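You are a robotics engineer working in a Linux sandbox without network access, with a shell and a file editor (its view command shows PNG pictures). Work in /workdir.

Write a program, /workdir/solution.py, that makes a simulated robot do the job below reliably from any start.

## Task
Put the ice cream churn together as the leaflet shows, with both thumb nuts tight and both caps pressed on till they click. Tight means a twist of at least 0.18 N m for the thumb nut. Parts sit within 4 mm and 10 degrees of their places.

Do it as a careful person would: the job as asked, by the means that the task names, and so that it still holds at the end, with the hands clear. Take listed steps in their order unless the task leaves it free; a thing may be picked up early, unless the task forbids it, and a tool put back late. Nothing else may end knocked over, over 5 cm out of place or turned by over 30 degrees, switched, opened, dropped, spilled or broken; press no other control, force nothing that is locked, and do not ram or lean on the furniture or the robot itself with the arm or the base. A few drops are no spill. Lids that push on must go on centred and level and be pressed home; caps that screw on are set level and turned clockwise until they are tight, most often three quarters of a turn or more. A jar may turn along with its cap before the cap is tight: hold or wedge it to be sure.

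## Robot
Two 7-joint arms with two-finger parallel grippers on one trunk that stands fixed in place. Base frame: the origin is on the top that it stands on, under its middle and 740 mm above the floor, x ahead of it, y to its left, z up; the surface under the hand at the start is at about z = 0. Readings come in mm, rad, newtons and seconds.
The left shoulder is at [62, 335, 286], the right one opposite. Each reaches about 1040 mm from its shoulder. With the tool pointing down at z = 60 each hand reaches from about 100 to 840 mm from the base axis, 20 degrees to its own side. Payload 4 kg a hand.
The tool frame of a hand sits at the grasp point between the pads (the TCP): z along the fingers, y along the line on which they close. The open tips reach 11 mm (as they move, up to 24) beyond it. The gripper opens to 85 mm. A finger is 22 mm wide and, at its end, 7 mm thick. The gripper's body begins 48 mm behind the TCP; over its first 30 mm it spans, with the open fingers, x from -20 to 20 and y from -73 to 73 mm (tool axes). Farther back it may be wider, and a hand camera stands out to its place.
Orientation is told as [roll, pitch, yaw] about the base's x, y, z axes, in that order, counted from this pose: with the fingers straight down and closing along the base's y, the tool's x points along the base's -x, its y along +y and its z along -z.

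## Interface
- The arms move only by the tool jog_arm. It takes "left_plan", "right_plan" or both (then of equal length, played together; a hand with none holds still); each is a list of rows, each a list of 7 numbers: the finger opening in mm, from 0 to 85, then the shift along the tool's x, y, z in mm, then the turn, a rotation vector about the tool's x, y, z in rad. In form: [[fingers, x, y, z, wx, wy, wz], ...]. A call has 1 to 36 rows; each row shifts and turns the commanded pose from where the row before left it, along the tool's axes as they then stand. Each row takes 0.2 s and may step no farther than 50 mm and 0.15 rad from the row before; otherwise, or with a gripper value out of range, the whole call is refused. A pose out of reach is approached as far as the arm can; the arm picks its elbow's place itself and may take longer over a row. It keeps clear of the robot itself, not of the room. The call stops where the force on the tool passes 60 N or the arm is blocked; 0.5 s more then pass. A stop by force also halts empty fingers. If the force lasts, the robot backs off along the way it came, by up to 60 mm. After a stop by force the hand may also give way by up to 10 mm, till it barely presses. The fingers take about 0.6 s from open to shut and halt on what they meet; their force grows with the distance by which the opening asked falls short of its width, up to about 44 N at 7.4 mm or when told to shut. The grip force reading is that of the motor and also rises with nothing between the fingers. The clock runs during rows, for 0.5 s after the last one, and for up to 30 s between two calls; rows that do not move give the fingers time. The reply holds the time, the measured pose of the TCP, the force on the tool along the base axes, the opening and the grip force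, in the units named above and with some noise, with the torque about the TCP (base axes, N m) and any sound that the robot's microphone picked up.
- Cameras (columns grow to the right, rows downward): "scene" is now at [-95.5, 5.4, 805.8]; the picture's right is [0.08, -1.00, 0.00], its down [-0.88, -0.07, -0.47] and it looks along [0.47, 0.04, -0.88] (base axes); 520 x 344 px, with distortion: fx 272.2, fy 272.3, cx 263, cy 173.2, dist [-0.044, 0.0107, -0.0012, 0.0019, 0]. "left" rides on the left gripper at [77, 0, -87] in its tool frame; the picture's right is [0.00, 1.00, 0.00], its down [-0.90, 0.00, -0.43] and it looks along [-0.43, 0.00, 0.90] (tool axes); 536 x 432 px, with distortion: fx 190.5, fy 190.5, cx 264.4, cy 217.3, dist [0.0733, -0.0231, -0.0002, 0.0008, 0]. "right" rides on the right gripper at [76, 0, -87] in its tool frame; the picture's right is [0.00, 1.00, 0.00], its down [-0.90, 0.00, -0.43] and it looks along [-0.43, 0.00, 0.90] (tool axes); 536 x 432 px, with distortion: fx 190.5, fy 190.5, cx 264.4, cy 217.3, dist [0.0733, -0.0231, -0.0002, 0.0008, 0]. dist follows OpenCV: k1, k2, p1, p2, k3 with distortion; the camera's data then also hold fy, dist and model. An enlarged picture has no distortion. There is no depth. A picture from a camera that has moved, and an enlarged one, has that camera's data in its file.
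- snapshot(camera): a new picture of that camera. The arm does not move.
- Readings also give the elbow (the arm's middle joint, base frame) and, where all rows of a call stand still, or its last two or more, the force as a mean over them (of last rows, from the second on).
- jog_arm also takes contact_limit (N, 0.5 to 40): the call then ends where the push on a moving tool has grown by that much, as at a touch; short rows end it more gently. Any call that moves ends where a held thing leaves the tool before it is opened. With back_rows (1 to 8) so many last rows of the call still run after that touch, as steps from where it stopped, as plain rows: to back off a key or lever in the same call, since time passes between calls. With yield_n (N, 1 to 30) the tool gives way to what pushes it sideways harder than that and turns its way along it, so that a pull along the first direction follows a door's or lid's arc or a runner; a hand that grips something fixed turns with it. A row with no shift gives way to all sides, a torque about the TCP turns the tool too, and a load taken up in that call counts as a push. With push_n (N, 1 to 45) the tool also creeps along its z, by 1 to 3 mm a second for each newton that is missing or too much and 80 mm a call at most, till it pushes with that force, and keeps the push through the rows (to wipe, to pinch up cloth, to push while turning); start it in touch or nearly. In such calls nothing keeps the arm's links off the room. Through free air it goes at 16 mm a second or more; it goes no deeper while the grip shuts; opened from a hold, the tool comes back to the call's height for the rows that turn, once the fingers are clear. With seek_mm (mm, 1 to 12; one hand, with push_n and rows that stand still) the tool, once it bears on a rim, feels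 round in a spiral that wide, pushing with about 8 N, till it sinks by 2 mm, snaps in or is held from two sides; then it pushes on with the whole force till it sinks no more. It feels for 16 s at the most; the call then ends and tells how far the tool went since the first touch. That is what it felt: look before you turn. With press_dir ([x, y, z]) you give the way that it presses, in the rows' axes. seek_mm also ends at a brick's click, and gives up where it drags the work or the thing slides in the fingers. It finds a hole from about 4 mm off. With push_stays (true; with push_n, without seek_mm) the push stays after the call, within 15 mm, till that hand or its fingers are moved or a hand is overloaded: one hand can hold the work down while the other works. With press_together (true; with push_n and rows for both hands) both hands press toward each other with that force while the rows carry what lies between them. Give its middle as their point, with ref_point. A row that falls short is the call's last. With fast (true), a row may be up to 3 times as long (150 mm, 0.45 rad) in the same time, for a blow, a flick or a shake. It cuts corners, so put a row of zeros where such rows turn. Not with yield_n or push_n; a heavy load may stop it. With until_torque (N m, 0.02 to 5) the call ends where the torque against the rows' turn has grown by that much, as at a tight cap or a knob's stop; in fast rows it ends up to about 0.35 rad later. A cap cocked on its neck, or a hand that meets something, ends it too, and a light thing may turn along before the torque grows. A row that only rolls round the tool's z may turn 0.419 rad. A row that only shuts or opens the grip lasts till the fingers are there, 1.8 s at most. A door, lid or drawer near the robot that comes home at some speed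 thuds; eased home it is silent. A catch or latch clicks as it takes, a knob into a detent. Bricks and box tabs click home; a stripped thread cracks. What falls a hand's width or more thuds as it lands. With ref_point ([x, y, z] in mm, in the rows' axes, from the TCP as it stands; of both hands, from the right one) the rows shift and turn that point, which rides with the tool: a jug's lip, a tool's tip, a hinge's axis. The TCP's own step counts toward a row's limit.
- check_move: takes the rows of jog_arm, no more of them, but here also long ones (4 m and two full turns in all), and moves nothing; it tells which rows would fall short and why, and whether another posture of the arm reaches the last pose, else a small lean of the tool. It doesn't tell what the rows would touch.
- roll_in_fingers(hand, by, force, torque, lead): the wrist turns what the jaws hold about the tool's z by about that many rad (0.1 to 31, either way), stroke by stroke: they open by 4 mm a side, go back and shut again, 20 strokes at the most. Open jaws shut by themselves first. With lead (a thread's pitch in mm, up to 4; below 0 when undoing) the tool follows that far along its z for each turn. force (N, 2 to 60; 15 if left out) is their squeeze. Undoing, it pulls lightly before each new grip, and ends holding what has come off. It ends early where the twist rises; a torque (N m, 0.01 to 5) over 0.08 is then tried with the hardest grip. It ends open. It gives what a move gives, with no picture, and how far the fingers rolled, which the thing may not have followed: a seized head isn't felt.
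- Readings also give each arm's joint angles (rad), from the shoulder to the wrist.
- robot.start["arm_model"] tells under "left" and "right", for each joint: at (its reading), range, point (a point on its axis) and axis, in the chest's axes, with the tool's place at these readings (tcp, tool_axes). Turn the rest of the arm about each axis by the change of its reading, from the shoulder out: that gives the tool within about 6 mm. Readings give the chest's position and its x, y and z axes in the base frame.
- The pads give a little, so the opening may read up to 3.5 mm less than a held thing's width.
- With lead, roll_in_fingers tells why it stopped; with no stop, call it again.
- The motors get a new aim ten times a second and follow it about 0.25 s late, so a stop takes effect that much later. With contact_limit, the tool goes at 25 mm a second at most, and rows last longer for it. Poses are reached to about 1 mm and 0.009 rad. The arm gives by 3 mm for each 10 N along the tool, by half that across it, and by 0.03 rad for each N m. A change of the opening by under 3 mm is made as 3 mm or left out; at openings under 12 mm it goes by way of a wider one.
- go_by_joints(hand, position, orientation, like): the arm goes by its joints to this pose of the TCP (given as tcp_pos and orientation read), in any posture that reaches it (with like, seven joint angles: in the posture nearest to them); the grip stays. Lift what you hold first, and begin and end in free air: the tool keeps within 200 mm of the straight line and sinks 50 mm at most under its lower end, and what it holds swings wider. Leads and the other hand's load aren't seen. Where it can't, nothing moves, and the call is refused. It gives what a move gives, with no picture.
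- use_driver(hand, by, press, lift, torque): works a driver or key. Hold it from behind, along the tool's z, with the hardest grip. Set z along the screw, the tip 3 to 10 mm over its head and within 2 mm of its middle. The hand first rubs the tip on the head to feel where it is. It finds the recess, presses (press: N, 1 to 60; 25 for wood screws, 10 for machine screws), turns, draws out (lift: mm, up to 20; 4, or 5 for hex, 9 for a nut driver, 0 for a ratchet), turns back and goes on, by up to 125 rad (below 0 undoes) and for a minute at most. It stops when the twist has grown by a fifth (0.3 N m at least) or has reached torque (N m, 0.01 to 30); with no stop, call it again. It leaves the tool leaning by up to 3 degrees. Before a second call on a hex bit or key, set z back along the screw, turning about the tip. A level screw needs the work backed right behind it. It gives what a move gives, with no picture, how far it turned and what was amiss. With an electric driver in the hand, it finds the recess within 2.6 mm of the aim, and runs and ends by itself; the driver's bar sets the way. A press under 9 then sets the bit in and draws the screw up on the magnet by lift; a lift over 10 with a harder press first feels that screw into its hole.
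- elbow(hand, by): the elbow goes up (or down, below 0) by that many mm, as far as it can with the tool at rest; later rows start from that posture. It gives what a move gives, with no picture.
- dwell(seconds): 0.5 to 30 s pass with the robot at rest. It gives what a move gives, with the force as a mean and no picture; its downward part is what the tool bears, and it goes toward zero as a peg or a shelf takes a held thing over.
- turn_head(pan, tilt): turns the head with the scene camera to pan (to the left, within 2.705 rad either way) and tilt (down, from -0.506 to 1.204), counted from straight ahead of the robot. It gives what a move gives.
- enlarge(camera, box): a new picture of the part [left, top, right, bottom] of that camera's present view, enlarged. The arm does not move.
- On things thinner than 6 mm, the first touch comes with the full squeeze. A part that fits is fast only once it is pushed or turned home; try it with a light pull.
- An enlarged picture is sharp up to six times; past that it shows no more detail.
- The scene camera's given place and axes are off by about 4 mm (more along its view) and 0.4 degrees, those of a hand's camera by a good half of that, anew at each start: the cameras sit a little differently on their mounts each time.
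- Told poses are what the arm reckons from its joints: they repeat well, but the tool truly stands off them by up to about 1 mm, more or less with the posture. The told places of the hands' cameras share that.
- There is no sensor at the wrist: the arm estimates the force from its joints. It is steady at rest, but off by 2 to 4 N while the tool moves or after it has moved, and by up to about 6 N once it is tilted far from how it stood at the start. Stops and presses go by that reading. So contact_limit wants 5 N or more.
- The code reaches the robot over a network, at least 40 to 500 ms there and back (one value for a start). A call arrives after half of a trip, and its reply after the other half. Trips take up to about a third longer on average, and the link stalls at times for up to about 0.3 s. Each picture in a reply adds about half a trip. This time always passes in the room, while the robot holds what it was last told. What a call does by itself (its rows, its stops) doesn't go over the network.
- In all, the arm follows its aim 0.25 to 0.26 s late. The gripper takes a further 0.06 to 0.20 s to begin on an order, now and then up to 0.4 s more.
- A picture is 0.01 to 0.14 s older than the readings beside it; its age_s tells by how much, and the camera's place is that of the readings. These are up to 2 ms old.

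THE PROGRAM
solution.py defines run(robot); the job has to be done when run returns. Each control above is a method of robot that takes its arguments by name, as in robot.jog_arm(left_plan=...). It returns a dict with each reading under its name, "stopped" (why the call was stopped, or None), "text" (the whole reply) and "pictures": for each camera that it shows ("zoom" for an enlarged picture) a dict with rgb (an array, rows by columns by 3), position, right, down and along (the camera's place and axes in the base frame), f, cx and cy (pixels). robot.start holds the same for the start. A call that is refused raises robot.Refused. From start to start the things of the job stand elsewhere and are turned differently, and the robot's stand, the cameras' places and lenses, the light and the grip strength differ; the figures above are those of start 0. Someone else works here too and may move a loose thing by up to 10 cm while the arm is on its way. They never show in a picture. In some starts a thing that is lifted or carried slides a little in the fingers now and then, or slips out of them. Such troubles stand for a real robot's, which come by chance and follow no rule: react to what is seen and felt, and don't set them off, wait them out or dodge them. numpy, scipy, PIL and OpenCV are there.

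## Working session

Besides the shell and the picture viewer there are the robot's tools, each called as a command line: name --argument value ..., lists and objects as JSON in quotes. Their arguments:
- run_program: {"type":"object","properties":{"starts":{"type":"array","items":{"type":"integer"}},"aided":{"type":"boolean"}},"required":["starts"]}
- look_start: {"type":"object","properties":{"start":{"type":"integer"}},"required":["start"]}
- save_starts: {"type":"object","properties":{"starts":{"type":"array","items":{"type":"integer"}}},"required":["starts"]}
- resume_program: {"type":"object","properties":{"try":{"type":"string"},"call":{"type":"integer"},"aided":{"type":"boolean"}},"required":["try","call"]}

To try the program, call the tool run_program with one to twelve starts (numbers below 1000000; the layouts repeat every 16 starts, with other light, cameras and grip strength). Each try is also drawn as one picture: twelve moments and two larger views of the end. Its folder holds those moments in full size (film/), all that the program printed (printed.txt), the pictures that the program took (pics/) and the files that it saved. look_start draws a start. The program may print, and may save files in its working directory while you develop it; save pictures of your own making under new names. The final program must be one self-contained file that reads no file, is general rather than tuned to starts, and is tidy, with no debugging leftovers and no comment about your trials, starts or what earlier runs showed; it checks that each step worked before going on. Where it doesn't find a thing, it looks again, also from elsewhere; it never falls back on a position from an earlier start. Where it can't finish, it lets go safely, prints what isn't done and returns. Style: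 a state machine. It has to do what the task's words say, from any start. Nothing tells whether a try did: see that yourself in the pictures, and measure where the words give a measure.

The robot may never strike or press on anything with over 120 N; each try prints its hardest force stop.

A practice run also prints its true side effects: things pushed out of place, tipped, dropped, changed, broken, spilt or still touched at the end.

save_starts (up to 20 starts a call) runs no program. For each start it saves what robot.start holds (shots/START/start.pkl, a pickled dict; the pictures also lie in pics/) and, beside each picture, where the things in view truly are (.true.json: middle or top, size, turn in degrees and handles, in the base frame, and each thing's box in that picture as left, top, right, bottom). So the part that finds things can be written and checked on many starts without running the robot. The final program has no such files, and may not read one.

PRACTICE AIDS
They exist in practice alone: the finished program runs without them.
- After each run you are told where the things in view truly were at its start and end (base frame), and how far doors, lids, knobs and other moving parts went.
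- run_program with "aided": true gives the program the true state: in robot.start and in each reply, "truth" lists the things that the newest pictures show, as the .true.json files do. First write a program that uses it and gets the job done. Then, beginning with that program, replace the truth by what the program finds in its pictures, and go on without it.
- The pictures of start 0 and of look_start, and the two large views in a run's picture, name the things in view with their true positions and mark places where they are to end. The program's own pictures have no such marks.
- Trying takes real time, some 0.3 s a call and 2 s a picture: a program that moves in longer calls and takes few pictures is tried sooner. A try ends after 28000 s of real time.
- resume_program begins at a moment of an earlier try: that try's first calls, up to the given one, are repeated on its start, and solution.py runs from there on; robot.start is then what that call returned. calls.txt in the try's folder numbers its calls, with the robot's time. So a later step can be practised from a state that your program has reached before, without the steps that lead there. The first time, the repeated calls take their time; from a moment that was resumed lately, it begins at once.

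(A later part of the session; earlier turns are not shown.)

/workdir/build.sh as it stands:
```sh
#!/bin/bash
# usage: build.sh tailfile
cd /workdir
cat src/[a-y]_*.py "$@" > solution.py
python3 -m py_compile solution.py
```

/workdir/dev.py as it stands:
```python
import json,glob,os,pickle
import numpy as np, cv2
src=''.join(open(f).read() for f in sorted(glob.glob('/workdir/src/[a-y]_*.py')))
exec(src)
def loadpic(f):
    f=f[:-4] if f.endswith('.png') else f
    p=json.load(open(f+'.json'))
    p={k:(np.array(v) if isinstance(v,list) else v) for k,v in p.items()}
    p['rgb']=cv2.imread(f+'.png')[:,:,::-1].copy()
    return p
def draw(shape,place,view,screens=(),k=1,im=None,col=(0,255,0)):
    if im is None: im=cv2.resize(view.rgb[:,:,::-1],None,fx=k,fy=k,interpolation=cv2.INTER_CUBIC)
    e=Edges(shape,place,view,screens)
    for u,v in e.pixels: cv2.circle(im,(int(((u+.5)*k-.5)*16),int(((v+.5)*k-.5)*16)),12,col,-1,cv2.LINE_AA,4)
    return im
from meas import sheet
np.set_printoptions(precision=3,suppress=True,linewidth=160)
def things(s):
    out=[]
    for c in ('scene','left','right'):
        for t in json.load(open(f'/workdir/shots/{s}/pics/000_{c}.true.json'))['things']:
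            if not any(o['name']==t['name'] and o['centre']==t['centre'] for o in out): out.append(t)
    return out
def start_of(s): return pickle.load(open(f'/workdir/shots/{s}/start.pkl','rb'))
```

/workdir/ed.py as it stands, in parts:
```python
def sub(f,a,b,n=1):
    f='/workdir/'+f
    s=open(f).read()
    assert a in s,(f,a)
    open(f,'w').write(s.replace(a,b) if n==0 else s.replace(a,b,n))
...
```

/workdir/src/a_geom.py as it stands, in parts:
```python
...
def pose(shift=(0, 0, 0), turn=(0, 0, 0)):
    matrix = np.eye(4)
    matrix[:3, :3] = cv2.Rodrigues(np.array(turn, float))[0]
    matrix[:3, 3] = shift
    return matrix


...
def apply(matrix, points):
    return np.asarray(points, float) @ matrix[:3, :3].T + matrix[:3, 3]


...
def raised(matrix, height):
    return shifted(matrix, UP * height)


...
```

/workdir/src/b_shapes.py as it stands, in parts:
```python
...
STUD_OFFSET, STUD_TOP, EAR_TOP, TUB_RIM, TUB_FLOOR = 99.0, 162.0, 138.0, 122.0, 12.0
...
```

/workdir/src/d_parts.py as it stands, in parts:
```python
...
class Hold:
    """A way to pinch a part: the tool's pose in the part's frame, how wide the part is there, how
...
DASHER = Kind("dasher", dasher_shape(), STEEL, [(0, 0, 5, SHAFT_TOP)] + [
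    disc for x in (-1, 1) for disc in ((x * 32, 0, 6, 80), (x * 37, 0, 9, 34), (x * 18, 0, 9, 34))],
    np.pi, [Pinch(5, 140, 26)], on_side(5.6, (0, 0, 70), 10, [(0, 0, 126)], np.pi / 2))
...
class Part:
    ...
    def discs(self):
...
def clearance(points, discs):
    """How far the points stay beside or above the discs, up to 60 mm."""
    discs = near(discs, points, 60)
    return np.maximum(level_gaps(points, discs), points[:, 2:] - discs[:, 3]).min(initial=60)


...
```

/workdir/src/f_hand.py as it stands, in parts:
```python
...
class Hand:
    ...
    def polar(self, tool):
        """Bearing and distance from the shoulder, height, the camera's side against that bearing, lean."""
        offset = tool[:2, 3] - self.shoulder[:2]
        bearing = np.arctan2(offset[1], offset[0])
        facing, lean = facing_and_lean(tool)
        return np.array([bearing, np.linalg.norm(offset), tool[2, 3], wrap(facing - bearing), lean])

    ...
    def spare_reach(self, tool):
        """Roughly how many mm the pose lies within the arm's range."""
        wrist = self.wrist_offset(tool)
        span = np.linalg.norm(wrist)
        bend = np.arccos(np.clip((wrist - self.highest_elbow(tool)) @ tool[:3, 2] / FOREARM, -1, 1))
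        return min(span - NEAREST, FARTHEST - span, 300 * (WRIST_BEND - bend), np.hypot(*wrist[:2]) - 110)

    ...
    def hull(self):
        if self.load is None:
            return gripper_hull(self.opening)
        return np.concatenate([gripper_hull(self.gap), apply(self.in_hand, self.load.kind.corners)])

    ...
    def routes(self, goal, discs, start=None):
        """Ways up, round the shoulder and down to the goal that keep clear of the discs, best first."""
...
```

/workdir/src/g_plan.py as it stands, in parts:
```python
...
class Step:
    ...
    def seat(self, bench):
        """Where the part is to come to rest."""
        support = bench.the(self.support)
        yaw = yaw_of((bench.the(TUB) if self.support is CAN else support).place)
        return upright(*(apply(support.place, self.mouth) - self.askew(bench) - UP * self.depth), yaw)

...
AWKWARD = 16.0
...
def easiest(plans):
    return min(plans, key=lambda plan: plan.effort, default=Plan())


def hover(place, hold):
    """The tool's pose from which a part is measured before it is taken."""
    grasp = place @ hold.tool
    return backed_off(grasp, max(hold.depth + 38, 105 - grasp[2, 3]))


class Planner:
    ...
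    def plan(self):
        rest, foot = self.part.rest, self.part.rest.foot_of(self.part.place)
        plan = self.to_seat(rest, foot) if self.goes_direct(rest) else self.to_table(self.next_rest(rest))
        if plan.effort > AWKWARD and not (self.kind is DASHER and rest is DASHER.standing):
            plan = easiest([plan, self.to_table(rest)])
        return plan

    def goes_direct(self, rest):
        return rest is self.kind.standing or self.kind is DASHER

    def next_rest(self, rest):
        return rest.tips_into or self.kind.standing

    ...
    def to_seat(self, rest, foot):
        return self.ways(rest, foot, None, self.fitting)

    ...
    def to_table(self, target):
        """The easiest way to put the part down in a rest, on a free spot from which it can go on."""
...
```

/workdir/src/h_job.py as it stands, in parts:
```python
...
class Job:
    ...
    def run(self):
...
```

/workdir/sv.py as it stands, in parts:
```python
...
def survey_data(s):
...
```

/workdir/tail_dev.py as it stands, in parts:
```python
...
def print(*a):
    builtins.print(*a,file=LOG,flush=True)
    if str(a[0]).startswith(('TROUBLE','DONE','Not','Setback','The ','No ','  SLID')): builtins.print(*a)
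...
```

```bash
cd /workdir && cat src/d_parts.py && cat sim.py
```

```text
# ---------------------------------------------------------------------------------- parts

ROUND = np.pi / 12
TALL, LEAFLET_TOP, MAST = 2000.0, 265.0, (-10.0, 0.0)
LEAST_LEAN, MOST_LEAN = -0.88, 1.06

# Colours against the table's: the logs of brightness, red / green and blue / green, and how much
# the brightness counts.
RED, BLUE, BRASS = (-0.25, 0.65, 0.18, 0.15), (-0.2, -0.53, 0.69, 0.15), (-0.1, 0.0, -0.42, 0.08)
STEEL, WHITE, BLACK = (0.2, -0.23, 0.26, 0.04), (0.48, -0.2, 0.23, 0.15), (-0.6, -0.22, 0.26, 0.2)
WALNUT, BEECH = (-0.43, 0.19, -0.18, 0.2), (0.33, -0.1, 0.04, 0.2)


class Hold:
    """A way to pinch a part: the tool's pose in the part's frame, how wide the part is there, how
    far it reaches up between the fingers, and the middle of the pinch in the tool's frame."""

    def __init__(self, tool, width, depth, middle):
        self.tool, self.width, self.depth, self.middle = tool, width, depth, middle
        self.opening = max(width + 12.0, 22.0)


class Pinch:
    """A spot (x, y) of a resting part where the fingers can take it from above, `width` apart, with their
    tips `tips` above the table and `depth` below the top. The hand's camera is then on one of the `sides`."""

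    def __init__(self, width, tips, depth, x=0, y=0, sides=(0,)):
        self.width, self.tips, self.depth, self.x, self.y, self.sides = width, tips, depth, x, y, sides

    def holds(self, rest, lean):
        tip = fingertip(self.width)
        point = np.array([self.x, self.y, self.tips + 11 * abs(np.sin(lean))])
        tools = [tool_pose(point + 7 * np.clip(lean / 0.3, -1, 1) * heading(side), side, lean) for side in self.sides]
        return [Hold(inverse(rest.lie) @ backed_off(tool, tip), self.width, self.depth, UP * (tip - self.depth / 2))
                for tool in tools]


class Rest:
    """One way in which a part lies still.

    `lie` is the part's pose in a level frame under it, its foot. It looks the same when the foot
    turns by `period`. To right it, fingers that close along the foot's y take it `width` apart at
    one of the `pivots`. `spares` are pinches that only serve to put it elsewhere.
    """

    def __init__(self, lie, period, width=0, pivots=(), spares=(), tips_into=None):
        self.lie, self.period, self.width, self.pivots = lie, period, width, pivots
        self.spares, self.tips_into = spares, tips_into

    def turns(self, foot):
        """The part's poses on this foot that cannot be told apart."""
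        return [turned @ self.lie for turned in turns_of(foot, self.period)]

    def foot_of(self, place):
        return place @ inverse(self.lie)


def on_side(height, middle, width, pivots, spin=0.0, period=2 * np.pi, length=None):
    """The rest of a part that is spun about its axis and then laid down with its top toward +x."""
    lie = pose(UP * height, (0, np.pi / 2, 0)) @ upright(0, 0, 0, spin) @ pose(np.negative(middle))
    by_the_ends = [Pinch(length, 0.5, 2 * height, sides=(np.pi / 2, -np.pi / 2))] if length else []
    return [Rest(lie, period, width, pivots, by_the_ends)]


def on_side_or_head(radius, height, pivot):
    side, = on_side(radius, UP * height / 2, 2 * radius, [UP * pivot], length=height)
    return [side, Rest(pose(UP * height, (0, np.pi, 0)), ROUND, 2 * radius, [UP * pivot], tips_into=side)]


class Kind:
    """What is known beforehand about one sort of thing.

    `shape` holds its sharp edges, `rough` also those that only serve to tell it from afar.
    `discs` (x, y, radius, top) cover its bulk. It looks the same after a turn by `period`.
    `pinches` take it to its seat while it stands, `spares` elsewhere. `toppled` are its other rests.
    """

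    def __init__(self, name, shape, colour, discs, period, pinches=(), toppled=(), spares=(), rough=None):
        self.name, self.shape, self.rough, self.colour = name, shape, rough or shape, colour
        self.discs, self.pinches = np.array(discs, float), pinches
        self.standing = Rest(np.eye(4), period, spares=spares)
        self.rests = [self.standing, *toppled]
        self.height = self.discs[:, 3].max()
        rims = np.array([(x, y, top) + radius * heading(angle) for x, y, radius, top in self.discs
                         for angle in np.arange(12) * np.pi / 6])
        self.corners = np.concatenate([rims, rims * (1, 1, 0), self.discs[:, :3] * (1, 1, 0)])
        self.compact = np.ptp(self.corners, axis=0).max() < 30

    def standing_holds(self, pinch, lean):
        """The holds of a pinch on the standing part that keep the hand off its taller bits."""
        taller = self.discs[self.discs[:, 3] > pinch.tips + pinch.depth + 2]
        return [hold for hold in pinch.holds(self.standing, lean)
                if clearance(apply(hold.tool, gripper_hull(hold.opening)), taller) > 3]

    def righting_holds(self, source, target):
        for pivot, side, lean in product(source.pivots, (0, np.pi), np.arange(-5, 7) * np.pi / 18):
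            tool = inverse(source.lie) @ tool_pose(apply(source.lie, pivot), side, lean)
            last_lean = facing_and_lean(target.lie @ tool)[1]
            if LEAST_LEAN < last_lean < MOST_LEAN:
                yield 3 * (lean ** 2 + last_lean ** 2), deepest_hold(tool, source, target)

    @lru_cache(maxsize=None)
    def holds(self, source, target):
        """(effort, hold) of the holds that take the part from one rest to another or, with None, to its seat."""
        if source is self.standing:
            leans = LEANS[:1] if target is None and self in (CAN, SCRAPER, NUT) else LEANS
            holds = [(10 * abs(lean), hold) for lean, pinch in product(leans, self.pinches)
                     for hold in self.standing_holds(pinch, lean)]
        else:
            holds = list(self.righting_holds(source, target or self.standing))
        if target is source:
            holds += [(4 + 10 * abs(lean) + abs(pinch.x) / 20, hold) for lean, pinch in product(LEANS, source.spares)
                      for hold in pinch.holds(source, lean)]
        return sorted(holds, key=lambda hold: hold[0])


def deepest_hold(tool, source, target):
    """The hold whose pads best cover the tool's point while their corners stay above the table."""
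    def merit(tip):
        corners = apply(tool, [tip + (11, 0, 0), tip - (11, 0, 0)])
        drop = max(0.0, 0.5 - apply(target.lie, corners)[:, 2].min())
        if apply(source.lie, corners)[:, 2].min() < 0.5 or drop > 5:
            return -np.inf
        return min(tip[2], 11 - abs(tip[0])) + 0.1 * tip[2] - 0.4 * drop

    tip = max((np.array([x, 0, z]) for x in np.arange(-9, 9.1, 1) for z in np.arange(-3, 13, 0.5)), key=merit)
    middle = UP * fingertip(source.width) - tip
    return Hold(tool @ pose(-middle), source.width, tip[2] + 22, middle)


def leaflet_point(x, z):
    return x, z / 1.8 - 96, z


LEANS = (0.0, 0.2, -0.2, 0.4, -0.4, 0.6, -0.6)
LEAFLET = Kind("leaflet", None, WHITE, [(x, y, 8.5, min(LEAFLET_TOP, 1.8 * (y + 106)))
                                        for x in np.linspace(-204, 204, 35) for y in np.linspace(-90, 90, 16)],
               2 * np.pi)
RACK = Kind("rack", rack_shape(), BEECH, [(x, y, 12, RACK_TOP) for x in np.linspace(-41, 201, 17) for y in (-20, 0, 20)]
            + [(*place[:2, 3], 4, 68) for place in RACK_PLACES[1:]], 2 * np.pi)
TUB = Kind("tub", ears_shape(), RED, [(0, 0, 89, TUB_RIM)] + [
    disc for x in (-100, 100) for disc in ((x, 0, 19, EAR_TOP), (x, 0, 5, STUD_TOP))], np.pi, rough=tub_shape())
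CAN = Kind("cream can", can_shape(), STEEL, [(0, 0, 50, 106)], ROUND, [Pinch(4, 82, 24, y=y) for y in (-48, 48)],
           on_side(50, (0, 0, 53), 4, [(0, -48, 96), (0, 48, 96)]))
DASHER = Kind("dasher", dasher_shape(), STEEL, [(0, 0, 5, SHAFT_TOP)] + [
    disc for x in (-1, 1) for disc in ((x * 32, 0, 6, 80), (x * 37, 0, 9, 34), (x * 18, 0, 9, 34))],
    np.pi, [Pinch(5, 140, 26)], on_side(5.6, (0, 0, 70), 10, [(0, 0, 126)], np.pi / 2))
SCRAPER = Kind("scraper", scraper_shape(), BEECH, [(-5, 0, 8, 57), (5, 0, 8, 57)], np.pi, [Pinch(12, 42, 15, -2)],
               on_side(6, (0, 0, 28.5), 22, [(0, 0, 38)], np.pi / 2, np.pi, 57)
               + on_side(11, (0, 0, 28.5), 12, [(0, 0, 38)], 0, np.pi, 57), [Pinch(22, 35, 22, sides=(np.pi / 2,))])
LID = Kind("lid", lid_shape(), STEEL, [(0, 0, 52, 10), (0, 0, 15, 25)], ROUND, [Pinch(30, 12.5, 12.5)])
BRIDGE = Kind("bridge", bridge_shape(), RED, [(x, 0, 21.5 - 0.08 * abs(x), 10) for x in np.linspace(-99, 99, 13)],
              np.pi, [Pinch(42, 0.3, 9.7)], spares=[Pinch(43 - abs(x) / 6, 0.3, 9.7, x) for x in (-75, -40, 40, 75)])
COLLAR = Kind("collar", collar_shape(), WHITE, [(0, 0, 13, 8)], ROUND, [Pinch(26, 0.2, 7.8)],
              on_side(13, (0, 0, 4), 26, [(0, 0, 6)], 0, np.pi, 8))
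NUT = Kind("thumb nut", nut_shape(), BRASS, [(0, 0, 13, 16)], ROUND, [Pinch(26, 3, 13)], on_side_or_head(13, 16, 11))
CRANK = Kind("crank arm", crank_shape(), RED, [(x, 0, 13 - x / 22, CRANK_TOP) for x in (0, 17, 33, 50, 66)]
             + [(PIN_OFFSET, 0, 4, PIN_TOP)], 2 * np.pi, [Pinch(25, 1.5, 13.5, x, 0, (0, np.pi)) for x in (4, 19, 34)],
             on_side(11.5, (33, 0, 15), 8, [(PIN_OFFSET, 0, 46)], 1.525)
             + on_side(11.5, (33, 0, 15), 8, [(PIN_OFFSET, 0, 46)], -1.525),
             [Pinch(8, 42, 32, PIN_OFFSET, 0, np.arange(12) * np.pi / 6)])
SHAFT_CAP = Kind("shaft cap", shaft_cap_shape(), BLACK, [(0, 0, 11, 18)], ROUND, [Pinch(22, 0.5, 17.5)],
                 on_side_or_head(11, 17.5, 7.5))
GRIP = Kind("crank grip", grip_shape(), WALNUT, [(0, 0, 14, 50)], ROUND, [Pinch(28, 14, 36)],
            on_side(14, (0, 0, 25), 28, [(0, 0, 25)], 0, np.pi, 50))
GRIP_CAP = Kind("grip cap", grip_cap_shape(), BLUE, [(0, 0, 8, 16)], ROUND, [Pinch(16, 0.4, 15.6)],
                on_side_or_head(8, 15.5, 6))


class Part:
    """One thing on the table, where it was last seen and how it lay. `upset` says that it has been
    dropped or put down, so that it may have toppled."""

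    def __init__(self, kind, place, rest=None):
        self.kind, self.place, self.rest = kind, place, rest or kind.standing
        self.fitted, self.held, self.upset = kind is TUB, False, False

    def corners(self):
        return apply(self.place, self.kind.corners)

    def turn_like(self, place):
        """Of the poses that cannot be told apart, take the one that is turned most like this one."""
        self.place = min(self.rest.turns(self.rest.foot_of(self.place)), key=lambda turn: angle_between(turn, place))

    def discs(self):
        discs = self.kind.discs
        if self.rest is self.kind.standing:
            tops = apply(self.place, discs[:, [0, 1, 3]])
            return np.c_[tops[:, :2], discs[:, 2], tops[:, 2]]
        middles = np.array([(*apply(self.place, (x, y, z)), radius) for x, y, radius, top in discs
                            for z in np.linspace(0, top, int(top / radius) + 2)])
        return np.c_[middles[:, [0, 1, 3]], middles[:, 2] + middles[:, 3] * np.sin(lean_of(self.place))]


def turns_of(place, period):
    return [place @ upright(0, 0, 0, yaw) for yaw in np.arange(0, 2 * np.pi - 1e-6, period)]


def between_pads(in_hand, hold):
    """A part's pose in the tool's frame, once the closing fingers have centred and squared it."""
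    centred = inverse(hold.tool)
    centred[[0, 2], 3] = in_hand[[0, 2], 3]
    return centred


def near(discs, points, within):
    """Those discs that may lie within so many mm of the points."""
    low, high = points[:, :2].min(0), points[:, :2].max(0)
    return discs[np.linalg.norm(discs[:, :2] - np.clip(discs[:, :2], low, high), axis=1) < discs[:, 2] + within]


def level_gaps(points, discs):
    return np.hypot(points[:, :1] - discs[:, 0], points[:, 1:2] - discs[:, 1]) - discs[:, 2]


def clearance(points, discs):
    """How far the points stay beside or above the discs, up to 60 mm."""
    discs = near(discs, points, 60)
    return np.maximum(level_gaps(points, discs), points[:, 2:] - discs[:, 3]).min(initial=60)


def headroom(points, discs, beside):
    """How far the points stay above the table and above those discs that they come near."""
    discs = near(discs, points, beside)
    close = level_gaps(points, discs) < np.where(discs[:, 3] < TALL, beside, 0)
    return (points[:, 2] - np.where(close, discs[:, 3], 0.0).max(1, initial=0)).min()


"""kinematic dry run of the planner on the true layouts"""
from u3 import *
import dev,copy
from multiprocessing import Pool
NAMES={'churn tub':TUB,'cream can':CAN,'dasher shaft':DASHER,'wooden scraper':SCRAPER,'can lid':LID,'bridge bar':BRIDGE,'bearing collar':COLLAR,'thumb nut':NUT,'crank arm':CRANK,'shaft cap':SHAFT_CAP,'crank grip':GRIP,'grip cap':GRIP_CAP,'leaflet':LEAFLET}
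class Fake:
    class Refused(Exception): pass
    def __init__(s,d):
        s.start=R(d).start; s.job=None; s.calls=0; s.rows=0
    def check_move(s,**k): return {'text':'every row is in reach'}
    def turn_head(s,**k): pass
def follow(self,poses,**o):
    if poses: self.aim=poses[-1]; self.tool=self.aim.copy(); self.robot.rows+=len(poses)
    if 'push_n' in o: self.caps_home+=1
    self.gap=self.hold.width if self.opening==0 and self.hold else self.opening
    self.joints=np.array(self.posture(self.tool)); self.elbow=self.shoulder+self.highest_elbow(self.tool)
def set_posture(self,j): follow(self,[self.rest.copy()])
def lower(self,mouth,seat,limit): follow(self,[seat@inverse(self.in_hand)])
def feel(self,shift,step,limit):
    if self.load and limit==6: shift=-UP*16
    follow(self,[shifted(self.aim,shift)])
Hand.follow,Hand.set_posture,Hand.lower,Hand.feel=follow,set_posture,lower,feel
Hand.roll=lambda s,by,f,t:((min(by,40) if by>3 else 0),by<3)
Hand.close_up=lambda s,*a:None
dev.tell_rest=lambda part,*a:(part,1)
class Sim(Job):
    def __init__(s,d,rng,mode):
        super().__init__(Fake(d)); s.notes=[]; s.rng=rng; s.mode=mode; s.done=set(); s.worst=(0,'')
        s.bench.table=Table([View(v['pic']) for v in d['views'][:3]]); s.wanted=[]
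        for t in d['things']:
            p=upright(*t['centre'][:2],t['foot_top_z'][0],np.radians(t['yaw'])); k=NAMES[t['name']]
            if k is CRANK: p=p@upright(-31.5,0)
            s.bench.parts.append(Part(k,p))
        if not any(p.kind is LEAFLET for p in s.bench.parts):
            table,sights=sights_of(d); s.bench.parts.append(Part(LEAFLET,find_leaflet(sights,table)))
        da,sc=s.bench.the(DASHER).place,s.bench.the(SCRAPER).place; w=(sc-da)[:2,3]
        s.bench.parts.append(Part(RACK,upright(*da[:3,3],np.arctan2(w[1],w[0]))))
        for h in s.hands.values(): h.calibrated=True
    def survey(s): return s.choose
    def locate(s,*a): return True
    def measure_load(s,h): return 0
    def height_on_seat(s,h,p): return 0
    def log_found(s,*a): pass
    def choose(s):
        part=next(p for p in s.bench.parts if p.kind is s.step.kind and not p.fitted)
        if s.mode and id(part) not in s.done and (s.mode==2 or part.kind not in(DASHER,SCRAPER)):
            s.done.add(id(part))
            for _ in range(200):
                rest=part.kind.rests[s.rng.integers(len(part.kind.rests))] if s.mode==2 else part.rest
                r=s.rng.uniform(40,100 if s.mode==1 else 200)
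                q=Part(part.kind,upright(*(part.place[:3,3]*(1,1,0)+r*heading(s.rng.uniform(0,7))),s.rng.uniform(0,7) if s.mode==2 else yaw_of(part.place))@rest.lie,rest)
                ds=q.discs(); others=s.bench.discs(part)
                if (level_gaps(ds,others)-ds[:,2:3]).min()>8 and s.bench.table.inside(q.corners()).min()>5:
                    part.place,part.rest,part.upset=q.place,q.rest,s.mode==2; break
        return super().choose()
    def log_plan(s):
        p=s.plan; s.worst=max(s.worst,(round(p.effort,1),p.part.kind.name))
        s.notes.append(f"{p.part.kind.name} {p.hand.name[0]} e{p.effort:.0f} r{p.part.kind.rests.index(p.part.rest)} {p.hand.polar(p.start@p.hold.tool).round(1)} {'spot '+str(p.goal[:2,3].round()) if p.rest else ''}")
    def give_up(s):
        part=[p for p in s.bench.parts if p.kind is s.step.kind and not p.fitted]
        s.notes.append(f'GIVE UP {s.step.kind.name} '+' '.join(f'{p.place[:2,3].round()} yaw {np.degrees(yaw_of(p.rest.foot_of(p.place))):.0f} rest {p.kind.rests.index(p.rest)}' for p in part)); s.failed=True
    failed=False
def one(a):
    s,seed,mode=a; job=Sim(survey_data(s),np.random.default_rng(seed*100+s),mode); msgs=[]
    dev.print=lambda *a: msgs.append(a[0]) if str(a[0]).startswith(('Setback','No')) else None
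    t=time.time(); job.run()
    line=f'{s}/{seed} plans {len(job.notes)} worst {job.worst} rows {job.robot.rows} cpu {time.time()-t:.0f} {sorted(set(msgs))}'
    if job.failed or msgs: line+='\n     '+'\n     '.join(job.notes[-3:])
    return (line,job) if __name__!='__main__' else line
if __name__=='__main__':
    mode=int(sys.argv[1]); seeds=range(int(sys.argv[2])); starts=[int(x) for x in sys.argv[3:]] or range(32,48)
    with Pool(2) as P:
        for l in P.imap(one,[(s,k,mode) for k in seeds for s in starts]): print(l,flush=True)
```

```bash
cd /workdir && cat src/e_find.py
```

```text
# ---------------------------------------------------------------------------------- finding things

BEHIND, NEARBY = -220.0, 300.0


def tints(rgb):
    """The logs of brightness, red / green and blue / green."""
    logs = np.log(rgb.astype(np.float32) + 8)
    return np.stack([logs.mean(-1), logs[..., 0] - logs[..., 1], logs[..., 2] - logs[..., 1]], -1)


def wood_tint(view, points):
    """The tint of the table's wood, from points of which most lie on it."""
    pixels = view.project(points)
    found = tints(sample(view.rgb, pixels[view.covers(pixels)]))
    return np.median(found[found[:, 1] >= np.median(found[:, 1])], axis=0) if len(found) else np.zeros(3)


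def level_grid(half_x, half_y, step):
    x, y = np.meshgrid(spaced(half_x, step), spaced(half_y, step))
    return np.c_[x.ravel(), y.ravel(), np.zeros(x.size)]


class Table:
    """The outline of the table's top, from pictures taken above the robot's stand."""

    def __init__(self, views):
        points, step = level_grid(1300, 1300, 8), 8
        wooden = np.zeros(len(points), bool)
        for view in views:
            pixels = view.project(points)
            tint = tints(sample(cv2.blur(view.rgb, (3, 3)), pixels)) - wood_tint(view, level_grid(250, 250, 10))
            wooden |= view.covers(pixels) & (tint[:, 1] > -0.16) & (tint[:, 2] < 0.06)
        side = int(np.sqrt(len(points)))
        solid = cv2.morphologyEx(wooden.reshape(side, side).astype(np.uint8), cv2.MORPH_OPEN, np.ones((3, 3)))
        _, labels, sizes, _ = cv2.connectedComponentsWithStats(solid)
        points = points[labels.ravel() == 1 + sizes[1:, cv2.CC_STAT_AREA].argmax()]
        points = points + np.random.default_rng(0).uniform(-step / 2, step / 2, points.shape) * (1, 1, 0)
        bins = spaced(1900, step)

        def profiles(yaw):
            return [np.histogram(points @ heading(yaw + turn), bins)[0] for turn in (0, np.pi / 2)]

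        yaw = max(np.arange(0, np.pi / 2, 0.01),
                  key=lambda yaw: sum(((counts[2:] - counts[:-2]) ** 2).sum() for counts in profiles(yaw)))
        ends = np.array([bins[np.flatnonzero(counts > 0.3 * counts.max())[[0, -1]] + (0, 1)]
                         for counts in profiles(yaw)])
        self.frame, self.half = upright(0, 0, 0, yaw) @ pose((*ends.mean(1), 0)), np.ptp(ends, axis=1) / 2

    def grid(self, step, margin=0.0):
        """Points on the top, but not behind the robot, that lie at least `margin` mm from its edge."""
        points = apply(self.frame, level_grid(*(self.half - margin), step))
        return points[points[:, 0] > BEHIND]

    def inside(self, points):
        """How far from the edge the points lie over the top."""
        return (self.half - np.abs(apply(inverse(self.frame), points)[..., :2])).min(-1)


def pattern(kind, rest):
    """Points in the foot's frame at which a thing shows its colour, and points round it that do not."""
    if kind is LEAFLET:
        paper = [leaflet_point(x, z) for x in (-200, -102, 0, 102, 200) for z in (6, 45, 80, 120, 160, 200, 235)]
        drawings = [leaflet_point(x, z) for x in (-152, -51, 51, 152) for z in (38, 112, 186)]
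        table = [(x, -114, 0) for x in np.linspace(-200, 200, 12)]
        beside = [leaflet_point(x, z) for x in (-226, 226) for z in (0, 30, 60, 90)]
        return np.array(paper), np.array(drawings + table + beside)
    if kind is TUB:
        ears = np.array([(x, 0, 135) for x in (-100, 100)])
        return tuple(np.array([ear + size * heading(k * np.pi / 3) for ear in ears for k in range(6)])
                     for size in (8, 32))
    if kind is CAN and rest is CAN.standing:
        return tuple(np.array([UP * CAN.height + size * heading(k * ROUND) for k in range(24)]) for size in (40, 62))
    discs = kind.discs[kind.discs[:, 2] > 4]
    inside = apply(rest.lie, [(x, y, top * share) + 0.65 * radius * heading(np.pi * (k / 2 + share))
                              for x, y, radius, top in discs for share in (0.45, 0.7, 0.95) for k in range(4)])
    corners = apply(rest.lie, kind.corners)
    low = corners[corners[:, 2] <= inside[:, 2].max() + 10]
    margin = 5 + 0.25 * inside[:, 2].max()
    ring = cv2.convexHull(np.float32([point + margin * heading(k * np.pi / 4)[:2] for point in low[:, :2]
                                      for k in range(8)]))[:, 0]
    ring = np.r_[ring, ring[:1]]
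    length = np.r_[0, np.linalg.norm(np.diff(ring, axis=0), axis=1).cumsum()]
    along = np.linspace(0, length[-1], 20, endpoint=False)
    outside = np.c_[np.interp(along, length, ring[:, 0]), np.interp(along, length, ring[:, 1]),
                    np.full(20, inside[:, 2].mean())]
    return inside[np.linspace(0, len(inside) - 1, 24).astype(int)], outside


class Sight:
    """A whole picture of the table, in which things are told by their colours.

    `zoom(points, margin)` takes an enlarged picture with the same camera. With a `focus`, things
    are sought only near that point.
    """

    def __init__(self, view, zoom, table, robot_bodies, focus=None):
        self.view, self.zoom, self.table, self.focus = view, zoom, table, focus
        self.wood = wood_tint(view, table.grid(15, 40))
        self.tints = tints(cv2.GaussianBlur(view.rgb, (0, 0), 0.6)) - self.wood
        self.robot_mask = self.mask(robot_bodies)

    def mask(self, bodies):
        """A picture that is 0 where one of the convex bodies shows, and 1 elsewhere."""
        mask = np.ones(self.view.rgb.shape[:2], np.float32)
        for points in bodies:
            points = apply(inverse(self.view.camera), points)
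            pixels = self.view.pixels(points[points[:, 2] > 20]).clip(-3000, 3000)
            if len(pixels) > 2:
                cv2.fillConvexPoly(mask, cv2.convexHull(pixels.round().astype(np.int32)), 0)
        return mask

    def likeness(self, colour):
        """How far each pixel has gone from the table's colour to this one, from 0 to 1."""
        weights = np.float32([colour[3], 1, 1])
        tint, aim = self.tints * weights, np.float32(colour[:3]) * weights
        share = tint @ aim / (aim @ aim)
        aside = np.linalg.norm(tint - share[..., None] * aim, axis=-1)
        return share.clip(0, 1) * np.exp(-0.5 * (aside / (0.04 + 0.2 * np.linalg.norm(aim))) ** 2)

    def read(self, image, points):
        pixels = self.view.project(points)
        return sample(image, pixels)[..., 0] * self.view.covers(pixels)

    def scores(self, images, points, feet):
        """How well a pattern stands out on each of the feet, from -1 to 1."""
        means = [np.concatenate([self.read(image, marks @ some[:, :3, :3].transpose(0, 2, 1) + some[:, None, :3, 3])
                                 .mean(1) for some in np.array_split(feet, len(feet) // 5000 + 1)])
                 for image, marks in zip(images, points)]
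        return means[0] - 0.8 * means[1]

    def likely_feet(self, kind, rest, known, count):
        """(score, foot) of the places that look most like the thing and not like a known one."""
        alike, points = self.likeness(kind.colour), pattern(kind, rest)
        images = alike * self.robot_mask * self.mask(part.corners() for part in known), alike
        size = np.linalg.norm(points[0][:, :2], axis=1).max()
        step = float(np.clip(size / 8, 3, 6))
        grid, feet = self.table.grid(step, -20), []
        if self.focus is not None:
            grid = grid[np.linalg.norm(grid - self.focus, axis=1) < NEARBY]
        for yaw in np.arange(0, rest.period - 1e-6, max(2 * step / size, ROUND / 3)):
            probes = apply(upright(0, 0, 0, yaw), points[0][::6])
            kept = grid[self.read(images[0], grid[:, None] + probes).mean(1) > 0.25]
            feet.append(np.tile(upright(0, 0, 0, yaw), (len(kept), 1, 1)))
            feet[-1][:, :3, 3] = kept
        feet = np.concatenate(feet)
        scores = self.scores(images, points, feet) if len(feet) else np.zeros(0)
        return [(scores[k], feet[k]) for k in peaks(feet, scores, count, np.clip(size, 20, 100)) if scores[k] > 0.15]

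    def recognise(self, kind, rests, known, hints=()):
        """The part of this kind that shows clearest when enlarged, or None.

        `hints` are places where it may stand that its colour would not give away.
        """
        likely = [(1, kind.standing, foot) for foot in hints] + [
            (score, rest, foot) for rest in rests for score, foot in self.likely_feet(kind, rest, known, 3)]
        best, least_share, tried = None, 0.44 if kind in (TUB, RACK) else 0.5, []
        for _, rest, foot in sorted(likely, key=lambda found: -found[0]):
            part = Part(kind, foot @ rest.lie, rest)
            middle = self.view.project(part.corners().mean(0))
            if self.view.covers(middle) and not (kind.compact and any(apart(foot, other) < 12 for other in tried)):
                tried.append(foot)
                part, share = tell_rest(part, self.zoom(part.corners(), 20), rests if kind.compact else [rest])
                if share > least_share:
                    best, least_share = part, share
        return best


def tell_rest(part, view, rests, screens=()):
    """The part near this one, in one of the rests, that the view shows best, and the share of its edges that show."""
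    kind, foot, fits = part.kind, part.rest.foot_of(part.place), []
    middle = part.corners().mean(0)
    for rest in rests:
        size = np.linalg.norm(apply(rest.lie, kind.corners)[:, :2], axis=1).max()
        if rest is part.rest and not kind.compact:
            feet = turns_of(foot, np.pi if rest is not kind.standing and rest.period > np.pi else 2 * np.pi)
        else:
            offset = apply(rest.lie, kind.corners).mean(0)
            sight_line = middle - view.camera[:3, 3]
            centre = middle + sight_line * (foot[2, 3] + offset[2] - middle[2]) / sight_line[2]
            feet = [upright(*centre, yaw_of(foot) + yaw) @ pose(-offset)
                    for yaw in np.arange(0, rest.period - 0.01, 0.5)]
        for start in feet:
            place, share = fit_rest(kind.rough, rest, [view], start, np.clip(size / 2, 10, 24),
                                    np.clip(20 / size, 0.1, 0.3), screens, 3 if kind in (TUB, RACK) else 0.5)
            fits.append((Part(kind, at_height(place, (start @ rest.lie)[2, 3]), rest), share))
    return max(fits, key=lambda fit: fit[1])


def find_leaflet(sights, table):
    """The leaflet's pose: where the pattern of its paper and drawings shows best."""
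    points = pattern(LEAFLET, LEAFLET.standing)
    likenesses = [(sight, sight.likeness(LEAFLET.colour)) for sight in sights]

    def best(feet, blur):
        scores = sum(sight.scores([cv2.GaussianBlur(alike * mask + (1 - mask) * 0.5, (0, 0), blur)] * 2, points, feet)
                     for sight, alike in likenesses for mask in [sight.robot_mask])
        return [(scores[k], feet[k]) for k in peaks(feet, scores, 4, 40)]

    feet = np.array([upright(*point, yaw) for point in table.grid(20, 70) for yaw in np.arange(0, 6.28, 0.1)])
    refined = [best(spread_out([foot @ upright(0, 0, 0, yaw) for yaw in spaced(0.12, 0.02)], 28, 4), 0.8)[0]
               for _, foot in best(feet, 2.5)]
    return max(refined, key=lambda found: found[0])[1]


def fit_rest(shape, rest, views, foot, extent, swing, screens=(), rise=0.1, sway=1e-4):
    """The pose near a foot that best explains the edges in the views, and the share of edges that show.

    It is sought within `extent` mm and `swing` rad, and may `rise` and `sway` by about so much.
    """
    swing = 0 if rest.period == ROUND else swing
    spread = (1, 1, rise, sway, sway, 0.03 if swing else 1e-4)
    return max((settle_on_edges(shape, views, found @ rest.lie, spread, screens, found)
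                for found in level_search(shape, views, foot, rest.lie, extent, swing, screens)),
               key=lambda fit: fit[1])


class Bench:
    """What is known about the table and the things on it."""

    def __init__(self):
        self.table, self.parts = None, []
        self.fixtures = [(0, 0, 57, 110), (*MAST, 44, TALL)]

    def the(self, kind):
        return next(part for part in self.parts if part.kind is kind)

    def discs(self, left_out=None):
        return np.concatenate([self.fixtures] + [part.discs() for part in self.parts
                                                 if part is not left_out and not part.held])

    def discs_round(self, part, foot):
        """The discs that a hand must keep off where a part has this foot: not those of its support."""
        discs = self.discs(part)
        if foot[2, 3] < 5:
            return discs
        entered = level_gaps(foot[None, :3, 3], discs)[0] < -10
        return discs[(discs[:, 3] > foot[2, 3] + part.kind.pinches[0].tips + 3) & ~entered]

    def screens(self, part):
        """The fitted parts that may hide this one."""
        return [(other.kind.rough, other.place) for other in self.parts if other is not part and other.fitted]

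    def shift_churn(self, before):
        """Move the fitted parts along with the tub, which was at the pose `before`."""
        tub = self.the(TUB)
        tub.turn_like(before)
        for part in self.parts:
            if part.fitted and part is not tub:
                part.place = tub.place @ inverse(before) @ part.place

    def drop_risk(self, points):
        """How much of a way lies where a falling part would be lost: near the edge or over the tub."""
        over_tub = level_gaps(points, self.the(TUB).discs()[:1])[:, 0] < 15
        return (np.clip(1 - self.table.inside(points) / 80, 0, 2) + over_tub).sum()

    def free_spots(self, part, count):
        """Points well apart and with room all round to put the part down on, the best first."""
        points = self.table.grid(25, 80)
        room = level_gaps(points, self.discs(part)).min(1) - np.linalg.norm(part.kind.corners[:, :2], axis=1).max()
        feet = np.array([upright(*point) for point in points[room > 20]])
        merits = np.minimum(room[room > 20], 80) - np.linalg.norm(feet[:, :2, 3] - part.place[:2, 3], axis=1) / 6
        return feet[peaks(feet, merits, count, 70)]
```

```bash
cd /workdir && cat ed.py && python3 - <<'E'
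from ed import sub
sub('src/g_plan.py','''        plan = self.to_seat(rest, foot) if self.goes_direct(rest) else self.to_table(self.next_rest(rest))
        if plan.effort > AWKWARD and not (self.kind is DASHER and rest is DASHER.standing):
            plan = easiest([plan, self.to_table(rest)])
        return plan
''','''        if not self.goes_direct(rest):
            plan = self.to_table(self.next_rest(rest))
            return plan if plan.effort < np.inf else self.to_table(rest)
        plan = self.to_seat(rest, foot)
        if plan.effort > AWKWARD and rest is not DASHER.standing:
            plan = easiest([plan, self.to_table(rest)])
        return plan
''')
E
./build.sh tail_dev.py && python3 lint.py && OMP_NUM_THREADS=1 timeout 550 python3 sim.py 2 1 32 33 34 35 36 37 2>&1 | cut -c1-220
```

```text
def sub(f,a,b,n=1):
    f='/workdir/'+f
    s=open(f).read()
    assert a in s,(f,a)
    open(f,'w').write(s.replace(a,b) if n==0 else s.replace(a,b,n))
def between(f,a,b,new):
    f='/workdir/'+f
    s=open(f).read(); i=s.index(a); j=s.index(b,i+1) if b else len(s)
    open(f,'w').write(s[:i]+new+s[j:])
unknown attrs ['records']
unused attrs []
unused globals ['run', 'true_place']
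long lines [2167, 2169, 2179, 2180, 2182, 2186, 2189, 2192, 2214] lines 2221
32/0 plans 2 worst (np.float64(1.8), 'cream can') rows 124 cpu 2 ['No hand can take the dasher.']
     cream can l e2 r0 [ -1.2 498.2 106.5  -0.3   0. ] 
     GIVE UP dasher [101.  -8.] yaw 27 rest 1
33/0 plans 31 worst (np.float64(57.1), 'cream can') rows 7 cpu 47 ['No hand can take the cream can.']
     cream can r e54 r1 [  1.3 398.3  60.4   1.1  -0.5] spot [202. -92.]
     cream can r e57 r1 [  1.3 399.1  59.2  -2.    0.7] spot [ -99. -179.]
     GIVE UP cream can [224. -59.] yaw 137 rest 1
34/0 plans 18 worst (np.float64(16.4), 'scraper') rows 2362 cpu 9 []
35/0 plans 18 worst (np.float64(12.4), 'thumb nut') rows 2145 cpu 11 ['No hand can take the grip cap.']
     crank grip l e8 r1 [ -0.1 560.6  25.9   0.    0.7] spot [659. 300.]
     crank grip l e2 r0 [ -0.1 597.1  37.8   0.1   0. ] 
     GIVE UP grip cap [121. 293.] yaw 24 rest 0
36/0 plans 22 worst (np.float64(14.0), 'shaft cap') rows 3224 cpu 18 []
37/0 plans 31 worst (np.float64(22.9), 'cream can') rows 36 cpu 61 ['No hand can take the cream can.']
     cream can r e22 r1 [  1.4 285.1  59.2   2.3   0.7] spot [-117. -142.]
     cream can l e23 r1 [ -1.5 388.2  59.2  -1.1   0.7] spot [-167.  -92.]
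     GIVE UP cream can [  42. -148.] yaw 33 rest 1
```

```bash
cd /workdir && cat w2.py; cat > w3.py <<'E'
from sim import *
import sys
s=int(sys.argv[1])
class S2(Sim):
    n=0
    def is_feasible(self,plan):
        hand, start = plan.hand, hover(plan.start, plan.hold)
        goal = (plan.goal if plan.rest else self.seat()) @ plan.hold.tool
        over = raised(goal, 60 if plan.rest else max(TUB_RIM - goal[2, 3], 0) + 60)
        carrying = next(hand.routes(over, self.bench.discs(plan.part), start), None)
        going=next(hand.routes(start,self.bench.discs()),None)
        print(self.notes[-1],'carry',carrying is not None,'go',going is not None,'start',hand.polar(start).round(1),'goal',hand.polar(goal).round(1),'over reach',hand.spare_reach(over), 'clear',clearance(apply(start,hand.hull()),self.bench.discs()))
        S2.n+=1
        if S2.n>3: raise SystemExit
        return super().is_feasible(plan)
job=S2(survey_data(s),np.random.default_rng(s),2); job.run()
E
OMP_NUM_THREADS=1 python3 w3.py 33; OMP_NUM_THREADS=1 python3 w3.py 37; cat src/a_geom.py
```

```text
from sim import *
def feas(self,plan):
    hand, start = plan.hand, hover(plan.start, plan.hold)
    goal = (plan.goal if plan.rest else self.seat()) @ plan.hold.tool
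    over = raised(goal, 60 if plan.rest else max(TUB_RIM - goal[2, 3], 0) + 60)
    c=next(hand.routes(over, self.bench.discs(plan.part), start), None); g=hand.checked_route(start)
    if not(c and g) and self.plans<5: builtins.print(self.notes[-1],'carry',bool(c),'go',bool(g),'hover',hand.polar(start).round(1),hand.spare_reach(start),clearance(apply(start,hand.hull()),self.bench.discs()))
    return Job.is_feasible(self,plan)
import builtins
Sim.is_feasible=feas
for s in (37,38,42):
    l,job=one((s,0,0)); builtins.print(l)
    if s==37: builtins.print(job.bench.the(LEAFLET).place[:2,3],yaw_of(job.bench.the(LEAFLET).place))
cream can r e10 r1 [  1.3 398.3  60.4   1.1  -0.5] spot [202. -92.] carry True go False start [  1.3 415.1 123.2   1.1  -0.5] goal [  0.9 318.  102.    1.2   1. ] over reach 71.50498273420777 clear -3.3194981202823044
cream can r e12 r1 [  1.3 399.1  59.2  -2.    0.7] spot [202. -92.] carry True go False start [  1.4 421.2 114.7  -2.1   0.7] goal [  1.2 267.9 103.7   0.4  -0.9] over reach 109.87290697927352 clear -3.8436363073863618
cream can r e13 r1 [  1.3 398.3  60.4   1.1  -0.5] spot [202. -92.] carry True go False start [  1.3 415.1 123.2   1.1  -0.5] goal [  1.2 256.7 102.   -2.5   1. ] over reach 91.62398869439221 clear -3.3194981202823044
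cream can r e16 r1 [  1.3 399.1  59.2  -2.    0.7] spot [202. -92.] carry True go False start [  1.4 421.2 114.7  -2.1   0.7] goal [  0.9 318.5 103.7  -2.   -0.9] over reach 66.9471601827264 clear -3.8436363073863618
cream can l e9 r1 [ -1.4 475.6  59.2  -1.2   0.7] spot [  83. -142.] carry True go False start [ -1.3 460.1 114.7  -1.3   0.7] goal [ -1.5 435.4 103.7   1.2  -0.9] over reach 116.3431296971578 clear -3.8436363073863618
cream can l e8 r1 [ -1.4 475.6  59.2   2.   -0.7] spot [  83. -142.] carry True go False start [ -1.3 460.1 114.7   1.9  -0.7] goal [ -1.6 521.3 103.7   1.3   0.9] over reach 204.46331007743584 clear -3.8436363073863618
cream can r e9 r1 [  1.2 221.6  59.2  -0.6  -0.7] spot [  83. -142.] carry True go False start [  1.1 262.1 114.7  -0.5  -0.7] goal [  1.5 241.  103.7   1.7   0.9] over reach 113.52727162973184 clear -3.8436363073863618
cream can r e9 r1 [  1.2 221.6  59.2   2.6   0.7] spot [  83. -142.] carry True go False start [  1.1 262.1 114.7   2.7   0.7] goal [  1.5 241.  103.7  -1.5  -0.9] over reach 113.52727162973184 clear -3.8436363073863618
"""Put the ice cream churn together as its leaflet shows.

Lengths are in mm and angles in rad. Poses are 4 x 4 matrices. A part's own frame has its origin
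in the middle of its underside, z up, and x along its long side.
"""
import re
from functools import lru_cache
from itertools import islice, product

import cv2
import numpy as np
from scipy.ndimage import maximum_filter1d
from scipy.optimize import least_squares
from scipy.spatial.transform import Rotation

UP = np.array([0.0, 0.0, 1.0])
TOOL_DOWN = np.diag([-1.0, 1.0, -1.0, 1.0])
BALL = np.array([way / np.linalg.norm(way) for way in np.array(list(product((-1, 0, 1), repeat=3))) if way.any()])


# ---------------------------------------------------------------------------------- poses

def pose(shift=(0, 0, 0), turn=(0, 0, 0)):
    matrix = np.eye(4)
    matrix[:3, :3] = cv2.Rodrigues(np.array(turn, float))[0]
    matrix[:3, 3] = shift
    return matrix


def upright(x, y, z=0.0, yaw=0.0):
    return pose((x, y, z), (0, 0, yaw))


def inverse(matrix):
    result = np.eye(4)
    result[:3, :3] = matrix[:3, :3].T
    result[:3, 3] = -matrix[:3, :3].T @ matrix[:3, 3]
    return result


def apply(matrix, points):
    return np.asarray(points, float) @ matrix[:3, :3].T + matrix[:3, 3]


def shifted(matrix, shift):
    result = matrix.copy()
    result[:3, 3] += shift
    return result


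def raised(matrix, height):
    return shifted(matrix, UP * height)


def at_height(matrix, z):
    return raised(matrix, z - matrix[2, 3])


def turn_of(matrix):
    return Rotation.from_matrix(matrix[:3, :3]).as_rotvec()


def yaw_of(matrix):
    return np.arctan2(matrix[1, 0], matrix[0, 0])


def lean_of(matrix):
    return np.arccos(min(1.0, abs(matrix[2, 2])))


def wrap(angle, period=2 * np.pi):
    return (angle + period / 2) % period - period / 2


def apart(a, b):
    """The level distance between two poses."""
    return np.linalg.norm(a[:2, 3] - b[:2, 3])


def angle_between(a, b):
    return np.linalg.norm(turn_of(inverse(a) @ b))


def heading(angle):
    return np.array([np.cos(angle), np.sin(angle), 0.0])


def tool_pose(point, facing, lean=0.0):
    """Fingers down at the point, the camera on the side `facing`, leaning away from the camera."""
    return upright(*point, facing + np.pi) @ TOOL_DOWN @ pose(turn=(0, lean, 0))


def facing_and_lean(tool):
    facing = np.arctan2(-tool[0, 1], tool[1, 1]) + np.pi
    return facing, np.arctan2(tool[:3, 2] @ heading(facing), -tool[2, 2])


def backed_off(tool, distance):
    return tool @ pose(-distance * UP)
```

```bash
cd /workdir && python3 - <<'E'
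from ed import sub
sub('src/d_parts.py','''    return Hold(tool @ pose(-middle), source.width, tip[2] + 22, middle)''','''    return Hold(tool @ pose(-middle), source.width, tip[2] + max(22, 1.2 * (source.lie @ tool)[2, 3]), middle)''')
E
./build.sh tail_dev.py && OMP_NUM_THREADS=1 timeout 550 python3 sim.py 2 1 33 37 38 39 40 41 2>&1 | cut -c1-220
```

```text
33/0 plans 21 worst (np.float64(13.3), 'thumb nut') rows 2837 cpu 14 []
37/0 plans 20 worst (np.float64(11.6), 'shaft cap') rows 2736 cpu 10 []
38/0 plans 23 worst (np.float64(11.8), 'thumb nut') rows 3248 cpu 17 []
39/0 plans 21 worst (np.float64(12.9), 'dasher') rows 2786 cpu 11 []
40/0 plans 23 worst (np.float64(16.4), 'scraper') rows 3100 cpu 16 []
41/0 plans 25 worst (np.float64(13.3), 'thumb nut') rows 3052 cpu 18 ['Setback: the left hand has no free way.']
     shaft cap l e2 r0 [  0.2 558.6  24.7  -0.5   0. ] 
     crank grip l e2 r0 [ -0.2 551.6  37.8   0.1   0. ] 
     grip cap l e5 r0 [ -0.4 702.3  24.9   0.1   0. ] 
```

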